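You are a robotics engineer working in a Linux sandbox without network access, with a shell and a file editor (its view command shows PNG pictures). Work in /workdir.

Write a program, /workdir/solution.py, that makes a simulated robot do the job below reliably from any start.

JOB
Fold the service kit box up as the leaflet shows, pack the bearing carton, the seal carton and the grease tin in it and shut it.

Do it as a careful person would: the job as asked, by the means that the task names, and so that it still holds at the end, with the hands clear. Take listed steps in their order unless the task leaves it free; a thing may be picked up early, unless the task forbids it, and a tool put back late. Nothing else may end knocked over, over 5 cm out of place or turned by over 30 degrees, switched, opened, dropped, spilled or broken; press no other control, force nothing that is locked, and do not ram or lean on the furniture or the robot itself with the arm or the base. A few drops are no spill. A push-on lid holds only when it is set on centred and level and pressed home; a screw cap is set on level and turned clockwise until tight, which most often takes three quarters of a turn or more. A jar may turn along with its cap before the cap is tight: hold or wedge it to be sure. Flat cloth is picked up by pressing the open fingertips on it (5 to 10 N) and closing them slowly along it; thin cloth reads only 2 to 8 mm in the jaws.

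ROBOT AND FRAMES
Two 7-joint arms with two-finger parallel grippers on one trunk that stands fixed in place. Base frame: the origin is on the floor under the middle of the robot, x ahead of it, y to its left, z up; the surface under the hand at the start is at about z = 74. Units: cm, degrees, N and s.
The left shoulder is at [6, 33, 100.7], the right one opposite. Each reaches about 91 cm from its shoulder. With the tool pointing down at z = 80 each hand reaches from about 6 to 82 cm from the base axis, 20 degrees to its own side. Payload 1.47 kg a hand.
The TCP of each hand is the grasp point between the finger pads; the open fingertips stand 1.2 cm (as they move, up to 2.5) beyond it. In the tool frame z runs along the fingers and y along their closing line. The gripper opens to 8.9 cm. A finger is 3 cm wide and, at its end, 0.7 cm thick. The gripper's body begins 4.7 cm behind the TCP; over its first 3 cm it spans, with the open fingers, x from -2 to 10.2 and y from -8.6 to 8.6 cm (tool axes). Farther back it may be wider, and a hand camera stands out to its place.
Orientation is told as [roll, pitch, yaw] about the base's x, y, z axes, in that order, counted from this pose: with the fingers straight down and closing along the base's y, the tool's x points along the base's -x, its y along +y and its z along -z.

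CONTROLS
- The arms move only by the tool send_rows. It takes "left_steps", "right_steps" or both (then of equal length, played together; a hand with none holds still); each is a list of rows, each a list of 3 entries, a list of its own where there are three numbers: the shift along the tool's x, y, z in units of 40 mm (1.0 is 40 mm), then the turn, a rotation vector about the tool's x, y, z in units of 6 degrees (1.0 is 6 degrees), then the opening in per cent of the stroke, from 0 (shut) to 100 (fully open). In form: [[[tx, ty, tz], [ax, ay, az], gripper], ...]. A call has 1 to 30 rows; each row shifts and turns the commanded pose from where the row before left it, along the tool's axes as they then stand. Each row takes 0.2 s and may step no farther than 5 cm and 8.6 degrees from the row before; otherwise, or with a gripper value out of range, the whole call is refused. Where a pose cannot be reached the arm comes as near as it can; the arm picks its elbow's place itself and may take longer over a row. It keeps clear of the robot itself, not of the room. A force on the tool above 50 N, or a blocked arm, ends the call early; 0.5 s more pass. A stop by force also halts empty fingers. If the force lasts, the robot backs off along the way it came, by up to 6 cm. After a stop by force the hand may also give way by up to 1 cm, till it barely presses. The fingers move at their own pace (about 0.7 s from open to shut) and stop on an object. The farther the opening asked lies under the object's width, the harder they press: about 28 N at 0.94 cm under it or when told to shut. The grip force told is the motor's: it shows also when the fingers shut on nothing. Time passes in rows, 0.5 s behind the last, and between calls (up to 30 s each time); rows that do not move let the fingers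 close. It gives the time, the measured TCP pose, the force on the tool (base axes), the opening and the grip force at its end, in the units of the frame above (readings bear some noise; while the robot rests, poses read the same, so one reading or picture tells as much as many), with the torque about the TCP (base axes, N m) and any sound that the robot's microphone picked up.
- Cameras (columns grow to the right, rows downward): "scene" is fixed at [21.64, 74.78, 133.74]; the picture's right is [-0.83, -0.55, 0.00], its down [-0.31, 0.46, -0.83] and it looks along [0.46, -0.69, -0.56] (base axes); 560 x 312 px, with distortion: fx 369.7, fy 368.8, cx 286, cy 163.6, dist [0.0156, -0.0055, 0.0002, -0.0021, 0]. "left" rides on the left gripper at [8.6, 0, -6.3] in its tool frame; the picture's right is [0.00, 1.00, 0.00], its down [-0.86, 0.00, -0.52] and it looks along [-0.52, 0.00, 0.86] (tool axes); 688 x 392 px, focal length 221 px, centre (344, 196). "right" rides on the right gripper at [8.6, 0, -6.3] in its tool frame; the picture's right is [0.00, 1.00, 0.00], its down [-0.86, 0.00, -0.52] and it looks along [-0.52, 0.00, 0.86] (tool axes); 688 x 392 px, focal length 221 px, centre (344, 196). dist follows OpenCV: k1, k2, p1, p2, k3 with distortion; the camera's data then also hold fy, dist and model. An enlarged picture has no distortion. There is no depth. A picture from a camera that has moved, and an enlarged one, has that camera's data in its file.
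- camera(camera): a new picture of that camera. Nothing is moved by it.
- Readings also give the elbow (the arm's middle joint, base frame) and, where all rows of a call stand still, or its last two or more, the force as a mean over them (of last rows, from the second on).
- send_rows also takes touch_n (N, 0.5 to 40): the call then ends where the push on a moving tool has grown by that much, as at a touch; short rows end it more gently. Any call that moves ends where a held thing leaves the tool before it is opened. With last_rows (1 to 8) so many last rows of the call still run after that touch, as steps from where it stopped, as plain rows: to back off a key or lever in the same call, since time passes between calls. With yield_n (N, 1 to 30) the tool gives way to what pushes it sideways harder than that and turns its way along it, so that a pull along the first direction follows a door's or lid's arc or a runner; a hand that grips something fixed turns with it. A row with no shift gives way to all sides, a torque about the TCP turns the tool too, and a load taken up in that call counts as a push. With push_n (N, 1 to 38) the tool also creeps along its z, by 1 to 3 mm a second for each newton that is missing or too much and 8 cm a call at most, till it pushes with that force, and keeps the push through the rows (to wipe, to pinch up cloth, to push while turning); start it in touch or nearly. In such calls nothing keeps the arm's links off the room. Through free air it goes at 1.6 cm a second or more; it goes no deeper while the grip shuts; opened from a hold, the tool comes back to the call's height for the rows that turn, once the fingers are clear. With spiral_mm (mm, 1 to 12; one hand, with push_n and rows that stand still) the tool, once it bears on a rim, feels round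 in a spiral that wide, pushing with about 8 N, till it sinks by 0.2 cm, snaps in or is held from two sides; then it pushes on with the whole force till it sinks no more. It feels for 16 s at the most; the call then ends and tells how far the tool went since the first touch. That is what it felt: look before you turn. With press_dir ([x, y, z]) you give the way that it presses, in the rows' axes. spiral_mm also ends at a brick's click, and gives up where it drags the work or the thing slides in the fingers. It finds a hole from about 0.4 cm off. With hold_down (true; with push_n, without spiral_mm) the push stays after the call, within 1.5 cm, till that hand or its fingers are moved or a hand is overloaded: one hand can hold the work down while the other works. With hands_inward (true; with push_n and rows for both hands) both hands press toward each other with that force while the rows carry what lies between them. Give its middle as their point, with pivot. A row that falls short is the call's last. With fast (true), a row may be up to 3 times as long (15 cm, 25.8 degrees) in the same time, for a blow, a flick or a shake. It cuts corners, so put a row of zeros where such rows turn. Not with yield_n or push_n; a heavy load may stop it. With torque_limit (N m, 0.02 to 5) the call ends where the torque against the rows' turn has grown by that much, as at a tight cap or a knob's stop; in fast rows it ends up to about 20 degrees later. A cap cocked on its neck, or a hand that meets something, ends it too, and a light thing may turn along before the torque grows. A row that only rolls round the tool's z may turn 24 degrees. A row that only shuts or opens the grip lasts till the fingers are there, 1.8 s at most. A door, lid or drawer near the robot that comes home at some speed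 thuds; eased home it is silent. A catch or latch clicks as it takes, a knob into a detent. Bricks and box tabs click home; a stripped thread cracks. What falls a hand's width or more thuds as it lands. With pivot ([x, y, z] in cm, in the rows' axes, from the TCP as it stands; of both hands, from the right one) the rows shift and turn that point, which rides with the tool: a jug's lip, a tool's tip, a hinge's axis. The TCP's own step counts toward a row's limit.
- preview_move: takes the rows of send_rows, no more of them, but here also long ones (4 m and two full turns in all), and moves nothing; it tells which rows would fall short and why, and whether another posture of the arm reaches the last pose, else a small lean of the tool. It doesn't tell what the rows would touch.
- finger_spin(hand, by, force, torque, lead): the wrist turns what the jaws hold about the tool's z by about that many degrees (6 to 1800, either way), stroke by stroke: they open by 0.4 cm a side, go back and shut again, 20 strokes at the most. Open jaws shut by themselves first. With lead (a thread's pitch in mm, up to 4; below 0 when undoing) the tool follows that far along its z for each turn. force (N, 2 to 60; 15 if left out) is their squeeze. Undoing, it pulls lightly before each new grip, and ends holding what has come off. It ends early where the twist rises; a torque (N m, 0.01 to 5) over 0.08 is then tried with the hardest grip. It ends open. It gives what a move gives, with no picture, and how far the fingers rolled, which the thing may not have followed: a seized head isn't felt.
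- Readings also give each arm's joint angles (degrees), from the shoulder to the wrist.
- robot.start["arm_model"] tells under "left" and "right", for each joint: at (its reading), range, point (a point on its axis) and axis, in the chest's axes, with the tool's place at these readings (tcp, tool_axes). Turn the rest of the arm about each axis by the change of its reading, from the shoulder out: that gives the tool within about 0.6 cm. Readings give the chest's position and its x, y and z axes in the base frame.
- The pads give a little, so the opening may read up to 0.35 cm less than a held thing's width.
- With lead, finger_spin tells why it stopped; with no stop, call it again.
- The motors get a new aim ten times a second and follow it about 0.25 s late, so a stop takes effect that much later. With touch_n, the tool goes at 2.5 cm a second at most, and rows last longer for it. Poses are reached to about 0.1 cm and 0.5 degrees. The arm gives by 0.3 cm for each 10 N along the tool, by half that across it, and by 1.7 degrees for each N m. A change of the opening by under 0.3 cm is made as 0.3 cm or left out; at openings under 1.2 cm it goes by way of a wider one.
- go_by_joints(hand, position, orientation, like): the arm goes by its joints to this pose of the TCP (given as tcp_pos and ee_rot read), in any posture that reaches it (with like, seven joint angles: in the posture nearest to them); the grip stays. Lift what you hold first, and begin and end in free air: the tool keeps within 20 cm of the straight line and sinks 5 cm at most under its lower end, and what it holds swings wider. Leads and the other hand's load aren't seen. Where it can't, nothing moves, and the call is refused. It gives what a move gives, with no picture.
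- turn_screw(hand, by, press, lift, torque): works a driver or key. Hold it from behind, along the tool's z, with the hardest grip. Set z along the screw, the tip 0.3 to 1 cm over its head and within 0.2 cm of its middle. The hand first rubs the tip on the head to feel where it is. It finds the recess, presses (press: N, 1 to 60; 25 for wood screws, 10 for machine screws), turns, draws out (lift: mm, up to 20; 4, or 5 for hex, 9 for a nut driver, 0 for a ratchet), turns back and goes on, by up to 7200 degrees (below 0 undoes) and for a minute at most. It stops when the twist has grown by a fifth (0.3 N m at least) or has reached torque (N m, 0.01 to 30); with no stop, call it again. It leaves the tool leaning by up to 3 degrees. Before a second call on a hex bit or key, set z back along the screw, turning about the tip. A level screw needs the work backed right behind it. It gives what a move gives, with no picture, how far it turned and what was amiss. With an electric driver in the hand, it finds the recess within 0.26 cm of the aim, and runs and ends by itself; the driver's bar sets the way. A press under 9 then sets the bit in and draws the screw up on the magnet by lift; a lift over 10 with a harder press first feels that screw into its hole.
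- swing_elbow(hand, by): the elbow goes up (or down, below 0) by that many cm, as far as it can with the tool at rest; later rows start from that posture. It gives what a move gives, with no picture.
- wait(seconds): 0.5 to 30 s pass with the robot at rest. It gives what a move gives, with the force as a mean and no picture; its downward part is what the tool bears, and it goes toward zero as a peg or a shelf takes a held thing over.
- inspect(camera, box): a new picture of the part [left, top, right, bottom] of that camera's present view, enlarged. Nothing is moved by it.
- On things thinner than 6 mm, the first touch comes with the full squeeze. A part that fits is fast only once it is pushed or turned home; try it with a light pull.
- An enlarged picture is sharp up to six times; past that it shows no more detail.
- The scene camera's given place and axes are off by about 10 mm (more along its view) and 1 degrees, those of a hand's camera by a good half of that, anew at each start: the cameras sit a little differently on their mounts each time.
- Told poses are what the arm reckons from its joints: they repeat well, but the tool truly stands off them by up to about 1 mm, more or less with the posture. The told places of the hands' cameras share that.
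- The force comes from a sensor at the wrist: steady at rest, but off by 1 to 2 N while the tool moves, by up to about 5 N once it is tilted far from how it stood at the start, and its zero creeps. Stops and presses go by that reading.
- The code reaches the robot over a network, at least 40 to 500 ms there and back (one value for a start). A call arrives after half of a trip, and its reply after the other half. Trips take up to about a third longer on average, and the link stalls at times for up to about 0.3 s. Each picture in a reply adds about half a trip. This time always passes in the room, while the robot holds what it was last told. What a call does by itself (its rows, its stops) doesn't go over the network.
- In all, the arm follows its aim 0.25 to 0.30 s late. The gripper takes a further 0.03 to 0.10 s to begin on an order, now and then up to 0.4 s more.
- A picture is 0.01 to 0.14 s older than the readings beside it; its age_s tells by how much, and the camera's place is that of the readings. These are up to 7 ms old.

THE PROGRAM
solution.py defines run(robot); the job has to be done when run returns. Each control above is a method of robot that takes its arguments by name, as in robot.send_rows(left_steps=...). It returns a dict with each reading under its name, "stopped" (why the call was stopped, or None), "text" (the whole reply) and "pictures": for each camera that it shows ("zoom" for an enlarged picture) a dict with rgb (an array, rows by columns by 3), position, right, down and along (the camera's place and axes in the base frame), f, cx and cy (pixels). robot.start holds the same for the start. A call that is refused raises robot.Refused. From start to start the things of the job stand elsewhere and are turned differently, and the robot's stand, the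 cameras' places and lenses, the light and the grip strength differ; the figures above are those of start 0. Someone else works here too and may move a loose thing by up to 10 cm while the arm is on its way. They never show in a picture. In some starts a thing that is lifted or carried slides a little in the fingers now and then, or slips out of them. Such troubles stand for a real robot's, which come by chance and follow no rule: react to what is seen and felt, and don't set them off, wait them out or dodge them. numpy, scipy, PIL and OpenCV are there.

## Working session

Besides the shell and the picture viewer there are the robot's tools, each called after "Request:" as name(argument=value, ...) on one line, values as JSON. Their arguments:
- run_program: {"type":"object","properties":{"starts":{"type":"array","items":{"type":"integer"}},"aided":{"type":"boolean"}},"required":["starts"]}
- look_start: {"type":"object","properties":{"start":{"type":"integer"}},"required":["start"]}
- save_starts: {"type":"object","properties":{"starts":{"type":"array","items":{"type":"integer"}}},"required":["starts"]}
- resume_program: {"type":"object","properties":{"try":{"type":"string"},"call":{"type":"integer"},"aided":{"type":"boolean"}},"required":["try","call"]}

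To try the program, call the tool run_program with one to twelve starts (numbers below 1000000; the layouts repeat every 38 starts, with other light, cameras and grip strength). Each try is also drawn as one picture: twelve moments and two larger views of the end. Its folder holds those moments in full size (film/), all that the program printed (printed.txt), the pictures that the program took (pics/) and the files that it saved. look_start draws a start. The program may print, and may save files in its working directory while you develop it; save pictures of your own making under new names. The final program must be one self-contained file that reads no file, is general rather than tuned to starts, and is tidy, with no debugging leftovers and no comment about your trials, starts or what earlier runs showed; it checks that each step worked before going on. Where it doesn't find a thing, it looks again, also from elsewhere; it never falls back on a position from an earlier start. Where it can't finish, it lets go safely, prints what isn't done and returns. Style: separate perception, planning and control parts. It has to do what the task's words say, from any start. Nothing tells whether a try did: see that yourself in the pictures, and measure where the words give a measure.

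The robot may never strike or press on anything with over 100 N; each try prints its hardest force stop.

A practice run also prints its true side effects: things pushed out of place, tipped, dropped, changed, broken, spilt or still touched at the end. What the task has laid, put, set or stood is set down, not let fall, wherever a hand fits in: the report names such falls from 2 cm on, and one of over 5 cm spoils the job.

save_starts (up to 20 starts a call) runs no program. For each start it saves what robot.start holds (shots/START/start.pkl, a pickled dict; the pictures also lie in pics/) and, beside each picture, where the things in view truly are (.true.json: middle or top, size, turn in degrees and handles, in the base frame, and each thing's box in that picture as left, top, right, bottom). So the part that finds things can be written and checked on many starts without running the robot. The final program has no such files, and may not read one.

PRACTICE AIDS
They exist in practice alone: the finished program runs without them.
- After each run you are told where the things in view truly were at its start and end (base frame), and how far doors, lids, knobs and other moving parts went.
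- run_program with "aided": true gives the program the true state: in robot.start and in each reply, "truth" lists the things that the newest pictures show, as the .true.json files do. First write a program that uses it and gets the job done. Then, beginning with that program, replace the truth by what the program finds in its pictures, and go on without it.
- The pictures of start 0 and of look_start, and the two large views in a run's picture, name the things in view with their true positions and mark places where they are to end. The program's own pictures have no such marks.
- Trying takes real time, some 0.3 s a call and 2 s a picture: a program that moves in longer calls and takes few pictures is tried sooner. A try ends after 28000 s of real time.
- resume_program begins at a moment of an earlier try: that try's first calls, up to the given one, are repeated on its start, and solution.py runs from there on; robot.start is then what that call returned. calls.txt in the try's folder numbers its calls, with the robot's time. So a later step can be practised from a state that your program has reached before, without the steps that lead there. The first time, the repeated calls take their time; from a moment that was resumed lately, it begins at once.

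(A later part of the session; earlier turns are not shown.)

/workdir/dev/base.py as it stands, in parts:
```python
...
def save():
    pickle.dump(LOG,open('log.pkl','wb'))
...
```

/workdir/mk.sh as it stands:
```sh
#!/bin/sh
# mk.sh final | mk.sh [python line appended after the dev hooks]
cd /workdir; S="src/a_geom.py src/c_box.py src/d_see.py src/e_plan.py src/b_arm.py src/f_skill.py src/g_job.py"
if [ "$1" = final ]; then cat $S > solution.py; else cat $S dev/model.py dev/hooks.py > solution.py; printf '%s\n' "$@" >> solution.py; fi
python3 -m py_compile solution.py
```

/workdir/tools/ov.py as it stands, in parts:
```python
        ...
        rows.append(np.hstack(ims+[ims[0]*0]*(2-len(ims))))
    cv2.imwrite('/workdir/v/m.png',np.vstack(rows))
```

View /workdir/runs/086_start80/film.png

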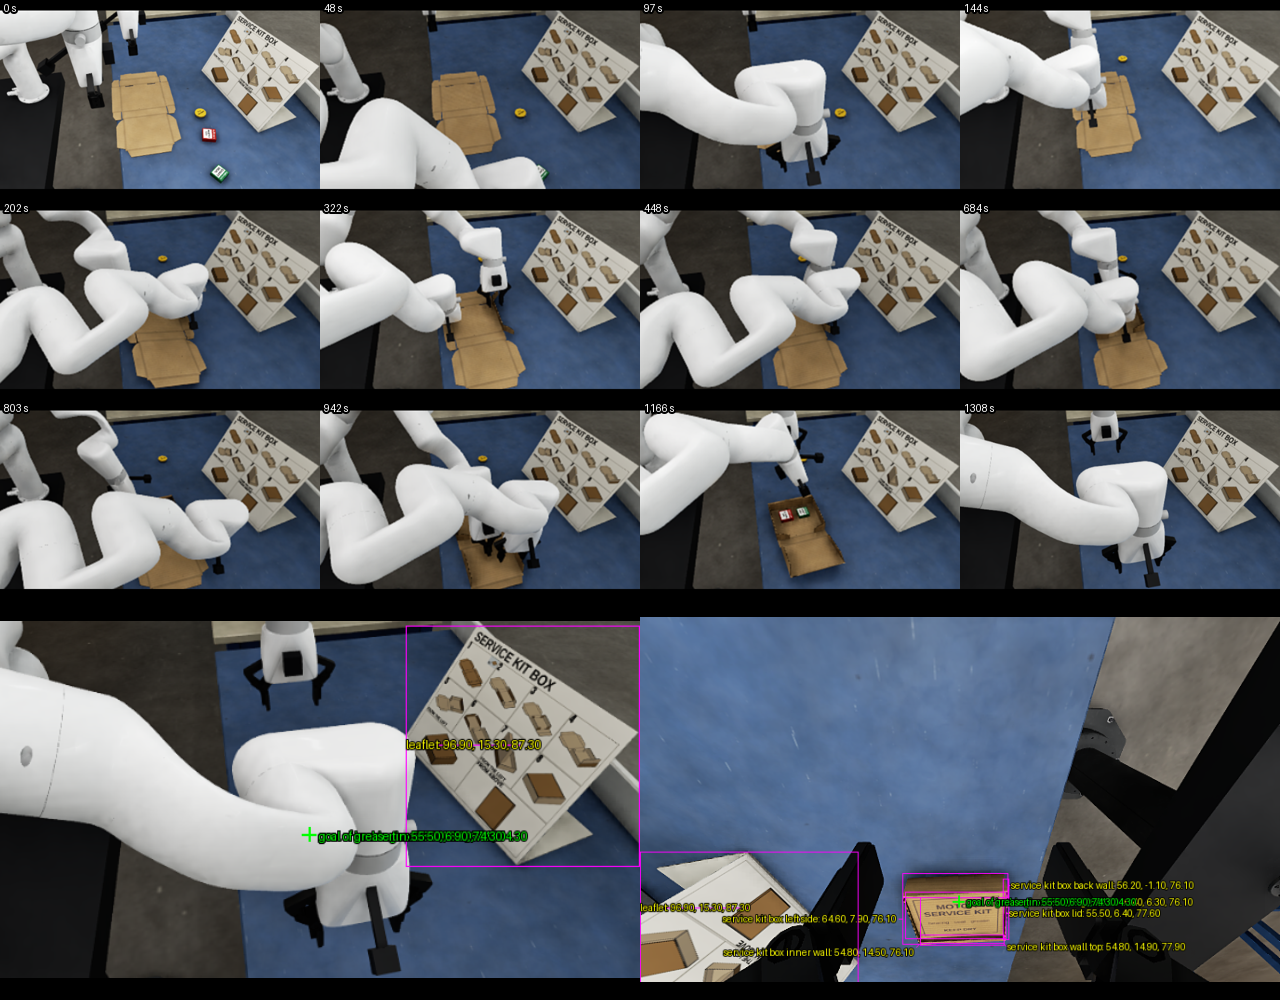

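```bash
cd /workdir && cut -d' ' -f4- runs/086_start*/calls.txt | sort | uniq -c | sort -rn | head -20; ls runs/086_start80/pics | tail -12; cat tools/dv.py; cat dev/hooks.py | head -120
```

```text
   4885 send_rows
   1562 camera
   1190 go_by_joints
     48 wait
656_left.json
656_left.png
657_right.json
657_right.png
659_left.json
659_left.png
660_right.json
660_right.png
701_left.json
701_left.png
702_right.json
702_right.png
# dv.py run [from to] : dev log without plain looks (add l for looks)
import sys,glob,re
run=sys.argv[1]; ds=[f'/workdir/runs/{run}'] if '_' in run else sorted(glob.glob(f'/workdir/runs/{int(run):03d}_*'))
a,b=(int(sys.argv[2]),int(sys.argv[3])) if len(sys.argv)>3 else (0,1e9); looks='l' in sys.argv[2:]
for d in ds:
    print('#',d.split('/')[-1]); n=0; out=[]
    for l in open(d+'/dev.txt'):
        m=re.search(r'@(\d+)',l); n=int(m.group(1)) if m else n; l=' '.join(l.split())
        if not a<=n<=b: continue
        if not looks:
            if l.startswith('look') and 'BAD' not in l or l.startswith('ear') or 'left the tool' in l and 'row 2' in l: continue
            if l.startswith('=='): l='=='+l[l.index('t=')+2:]
            if l.startswith('fold_ear'): l=re.sub(r' -?1 -?1 ',' ',l); l=re.sub(r' 60 \|| [fn]S=\d+| \w+=-4\d','',l)
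            if re.match('hook|roll|seat|shut',l): l=re.sub(r' [fn](S|BE)=\d+','',l)
            if l.startswith('survey'): l=l.split(' goal')[0]
        out.append(l.replace(' |','').replace('tip_over','tip').replace('overbend','ob').replace('fold_ear','fe'))
    print('; '.join(out))


# ---------------------------------------------------------------- dev only
import time as _time, pickle as _pickle, copy as _copy, zlib as _zlib
_T = {}
_print = print; _out = open('dev.txt', 'w')
def print(*a):
    t = ' '.join(map(str, a)); _out.write(t + '\n'); _out.flush()
    if not re.match(r' *(look@\d+  |==|ear |!!@\d+ heard: click|STOP@.*left the tool|(drag|heave|tip_over|lift|overbend|fold_ear|hook_front|roll_front|seat_front|shut_lid|press_lid_home)@|transfer@|survey)', t): _print(t[:150])
_AB = {'far side':'fS','near side':'nS','far front ear':'fFE','near front ear':'nFE','far back ear':'fBE','near back ear':'nBE','front wall':'FW','wall top':'WT','inner wall':'IW','back wall':'BW','lid':'LID','far wing':'fW','near wing':'nW','flap':'FL'}
_J = []
def _note(reply):
    for t in reply.get('truth') or []:
        _T[t['name'].replace('service kit box', '').strip()] = t
def _tname(n, ls):
    far, near = ('right', 'left') if ls > 0 else ('left', 'right')
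    return n.replace('far', far).replace('near', near).replace('wing', 'lid wing').replace('flap', 'lid flap')
def _tplace(ls):
    if '' not in _T: return None
    A = [(0, 0)]; B = [_T['']['centre'][:2]]
    for n, p in {'back wall': (0, 8.15), 'front wall': (0, -8.15), 'left side': (-9.15, 0), 'right side': (9.15, 0)}.items():
        if n in _T and np.linalg.norm(np.array(_T[n]['pivot'][:2]) - B[0]) - np.hypot(*p) < 0.15: A.append(p); B.append(_T[n]['pivot'][:2])
    A = np.array(A, float); B = np.array(B, float); A0 = A - A.mean(0); B0 = B - B.mean(0)
    a = np.degrees(np.arctan2((A0[:, 0] * B0[:, 1] - A0[:, 1] * B0[:, 0]).sum(), (A0 * B0).sum())) if len(A) > 2 else _T['']['yaw']
    c = B.mean(0) - turn(UP, a)[:2, :2] @ A.mean(0)
    return vec(c[0], c[1], wrap(a, 180))
def _true(n):
    t = _T.get(_tname(n, _J[0].box.lid_side)); return t['now'] if t else float('nan')
def _state(names=None):
    return ' '.join(f"{_AB[n]}={_true(n):.0f}" for n in (names or _AB) if names or abs(_true(n)) > 2) if _T else ''
class _Spy:
    def __init__(s, robot): s._r = robot; s.start = robot.start; s.Refused = robot.Refused; s.n = N0; s.m = 0; s.log = open('log.txt', 'w'); _note(robot.start)
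    def __getattr__(s, c):
        def call(**k):
            try: r = getattr(s._r, c)(**k)
            except s._r.Refused as e:
                print('   REFUSED', c, k.get('hand'), str(e)[:150]); raise
            s.n += 1; _note(r); s.m += c == 'camera'
            if c != 'camera':
                hs = [h for h in HANDS if h + '_steps' in k or k.get('hand') == h]
                s.log.write(f"{s.n} t={r.get('t')} {c} {[(h, len(k.get(h + '_steps', ()))) for h in hs]} {[(a, b) for a, b in k.items() if a in ('touch_n', 'push_n', 'seconds')]} {(r.get('stopped') or '')[:70]}\n"
                            + ''.join(f"      {h[0]} p={r.get(h + '_tcp_pos')} r={r.get(h + '_ee_rot')} F={r.get(h + '_contact_force')} w={r.get(h + '_width')} j={np.round(r.get(h + '_joint angles', ())).astype(int).tolist()}\n" for h in HANDS)
                            + (f"      {_tplace(_J[0].box.lid_side).round(2)} {_state()}\n" if _T and _J and _J[0].box else '')); s.log.flush()
            if r.get('stopped') and 'touch_n' not in k: print(f'   STOP@{s.n}', r['stopped'][:110])
            for l in r['text'].split('\n'):
                if re.search('short by|heard:', l): print(f'   !!@{s.n}', l[:130])
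            return r
        return call
def _wrap(cls, name, after):
    plain = getattr(cls, name)
    def f(self, *a, **k):
        out = plain(self, *a, **k); after(self, out, *a, **k); return out
    setattr(cls, name, f)
def _dump():
    j = _J[0]; b = j.box
    return dict(place=b.place, ls=b.lid_side, angles=b.angles, mounts=j.eyes.mounts, things={n: (t.foot, t.yaw) for n, t in j.eyes.things.items()}, clear=_zlib.compress(np.packbits(j.eyes.clear).tobytes()), edge=j.eyes.edge, fixed=j.eyes.fixed,
                arms={a.hand: (a.aim, a.opening, a.way_out, a.duty) for a in j.arms}, job={k: v for k, v in vars(j).items() if isinstance(v, (int, float, bool, np.floating))})
def _looked(eyes, ok, scans=(), shapes=({},)):
    b = eyes.box; tp = _tplace(b.lid_side); big = []
    for n, ab in _AB.items():
        t = _true(n); e = b.angles[n]
        if n in [s[0] for s in scans] + list(shapes[0]) or (abs(e - t) > 4 and 'ear' not in n): big.append(f"{ab}={e:.0f}" + (f"/{t:.0f}" if _T else ''))
    err = b.place - tp if tp is not None else b.place
    if not ok or big or np.abs(err[:2]).max() > 0.15 and _T:
        print(f"  look@{eyes.robot.n}", '' if ok else 'BAD', eyes.agreement, err.round(2), *big)
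    _pickle.dump((b.place, b.lid_side, b.angles, eyes.mounts, {n: (t.foot, t.yaw) for n, t in eyes.things.items()}, tp, {n: _true(n) for n in _AB}, scans, len(eyes.pictures), eyes.robot.m, _dump()), open(f'look{eyes.robot.n:04d}.pkl', 'wb'))
_wrap(Eyes, 'follow_box', _looked)
_wrap(Eyes, 'measure_ear', lambda e, o, n: print(f"  ear {_AB[n]}={e.box.angles[n]:.0f}/{_true(n):.0f}"))
def _surveyed(j, o):
    tp = _tplace(j.box.lid_side)
    print('survey', j.box.place.round(1), j.box.lid_side, None if tp is None else (j.box.place - tp).round(2), 'edge', j.eyes.edge, 'goal', j.bench.work_place(j.box.lid_side), *[m.round(2) for m in j.eyes.mounts.values()],
          *[(n[0], (t.foot[:2] - (_T[n]['centre'][:2] if n in _T else 0)).round(1)) for n, t in j.eyes.things.items()])
    _pickle.dump((j.eyes.clear, j.eyes.edge), open('table.pkl', 'wb'))
_wrap(Hands, 'survey', _surveyed)
for _n in ('drag', 'heave', 'tip_over', 'lift', 'overbend', 'fold_ear', 'hook_front', 'spread', 'roll_front', 'seat_front', 'transfer', 'shut_lid', 'press_lid_home'):
    def _said(j, out, *a, _n=_n, **k):
        args = [(_AB.get(x, x) if isinstance(x, str) else x.name[0] if isinstance(x, Kind) else round(float(x))) for x in a if isinstance(x, (str, int, float, Kind))]
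        print(f"{_n}@{j.eyes.robot.n}", *args, '' if out is None else out if isinstance(out, (bool, np.bool_)) else round(out, 2), '|', _state([x for x in a if isinstance(x, str)]) if _n != 'transfer' else '', j.box.place.round(1) if _n == 'drag' else '')
    _wrap(Hands, _n, _said)
_run = run
def run(robot):
    _init = Job.__init__; _steps = Job.steps
    def init(j, r):
        _init(j, r); _J[:] = [j]
        if RESUME:
            d = _pickle.loads(bytes.fromhex(RESUME)); ls = d['ls']
            j.eyes.box = Box(d['place'], ls, d['angles'])
            for h in HANDS: j.eyes.mounts[h][:] = d['mounts'][h]
            j.eyes.things = {k.name: Thing(k, *d['things'][k.name]) for k in KINDS if k.name in d['things']}
            j.eyes.clear = np.unpackbits(np.frombuffer(_zlib.decompress(d['clear']), np.uint8)).reshape(Ground.SHAPE) > 0; j.eyes.edge = d['edge']; j.eyes.fixed = d.get('fixed', set())
            j.bench = Bench(j.eyes.clear, j.eyes.edge); j.back, j.front = j.arms[::ls]
            for a in j.arms: a.aim, a.opening, a.way_out, a.duty = d['arms'][a.hand]
            vars(j).update(d['job'])
            SETUP(j)
    def steps(j):
        def timed(name, f):
            def g():
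                print(f'== {name} @{j.eyes.robot.n} t={j.rig.reading.get("t")}'); f()
            return name, g
        return [timed(*s) for s in _steps(j)[FIRST:LAST]]
    Job.__init__ = init; Job.steps = steps
    if RESUME:
        robot.start.update({k: v for k, v in MODEL.items() if k not in robot.start})
        if not all(h in robot.start.get('pictures', {}) for h in HANDS):
            robot.start['pictures'] = {h: dict(position=(0, 0, 0), right=(1, 0, 0), down=(0, 1, 0), along=(0, 0, 1), f=221, cx=344, cy=196, rgb=np.zeros((392, 688, 3))) for h in HANDS}
    _run(_Spy(robot)); print('end', _state(), 'cpu', round(_time.process_time()))
RESUME = None; N0 = 0; FIRST = 0; LAST = 99; SETUP = lambda j: None
```

```bash
cd /workdir && cat > tools/endpics.py <<'EOF'
# endpics.py RUN : per try, the last picture that shows all three things and the last picture of the shut box -> v/m.png
import sys,glob,os,json,numpy as np,cv2
from PIL import Image
ds=sorted(glob.glob(f'/workdir/runs/{int(sys.argv[1]):03d}_*'),key=lambda d:int(d.split('start')[-1]))
tiles=[]
def crop(f,name):
    im=np.array(Image.open(f).convert('RGB')); r,g,b=[im[...,i].astype(float) for i in range(3)]
    card=np.uint8((r>40)&(b<0.72*r)&(g>0.6*r)&(g<0.95*r)); card=cv2.morphologyEx(card,cv2.MORPH_OPEN,np.ones((5,5)))
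    n,l,st,c=cv2.connectedComponentsWithStats(cv2.dilate(card,np.ones((9,9))))
    i=1+np.argmax(st[1:,4]/(1+np.abs(c[1:,0]-344)/60)) if n>1 else 0
    x,y=c[i]; x=int(np.clip(x,130,558)); y=int(np.clip(y,110,282))
    t=im[y-110:y+110,x-130:x+130].copy(); cv2.putText(t,name,(3,14),0,0.5,(255,255,255),1); return t
for d in ds:
    fs=sorted(glob.glob(d+'/pics/*t.png'),key=lambda f:int(os.path.basename(f).split('_')[0]))
    def red(f):
        im=np.array(Image.open(f).convert('RGB')).astype(float); r,g,b=im[...,0],im[...,1],im[...,2]
        return min(((r>1.75*g)&(r>1.6*b)&(g<1.5*b+8)&(r>50)).sum(),((g>1.25*r+2)&(g>1.05*b)&(g>30)).sum(),((b<0.45*g)&(g-b>0.7*(r-b))&(r>80)).sum())
    a=max(fs[-6:-2],key=red); n=d.split('start')[-1]
    tiles.append(np.hstack([crop(a,n+' packed'),crop(fs[-1],n+' end')]))
while len(tiles)%3: tiles.append(0*tiles[0])
Image.fromarray(np.vstack([np.hstack(tiles[i:i+3]) for i in range(0,len(tiles),3)])).save('/workdir/v/m.png')
EOF
python tools/endpics.py 86; cp solution.py dev/sol_086.py; rm -rf dev/src_086; cp -r src dev/src_086
```

```text
(no output)
```

View /workdir/v/m.png

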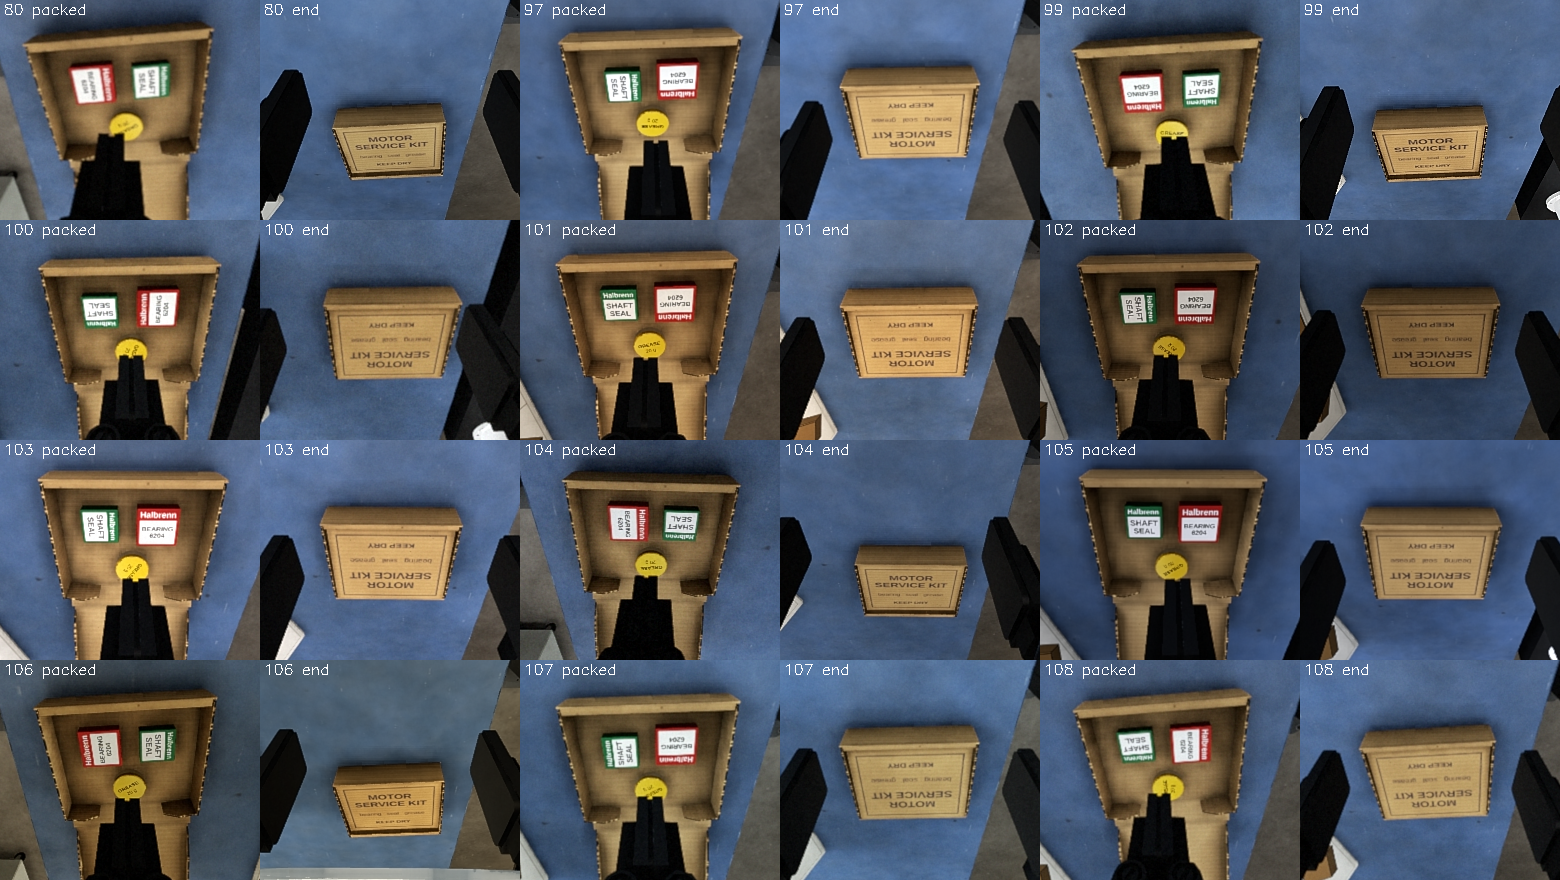

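```bash
cd /workdir && ./mk.sh
```

```text
(no output)
```

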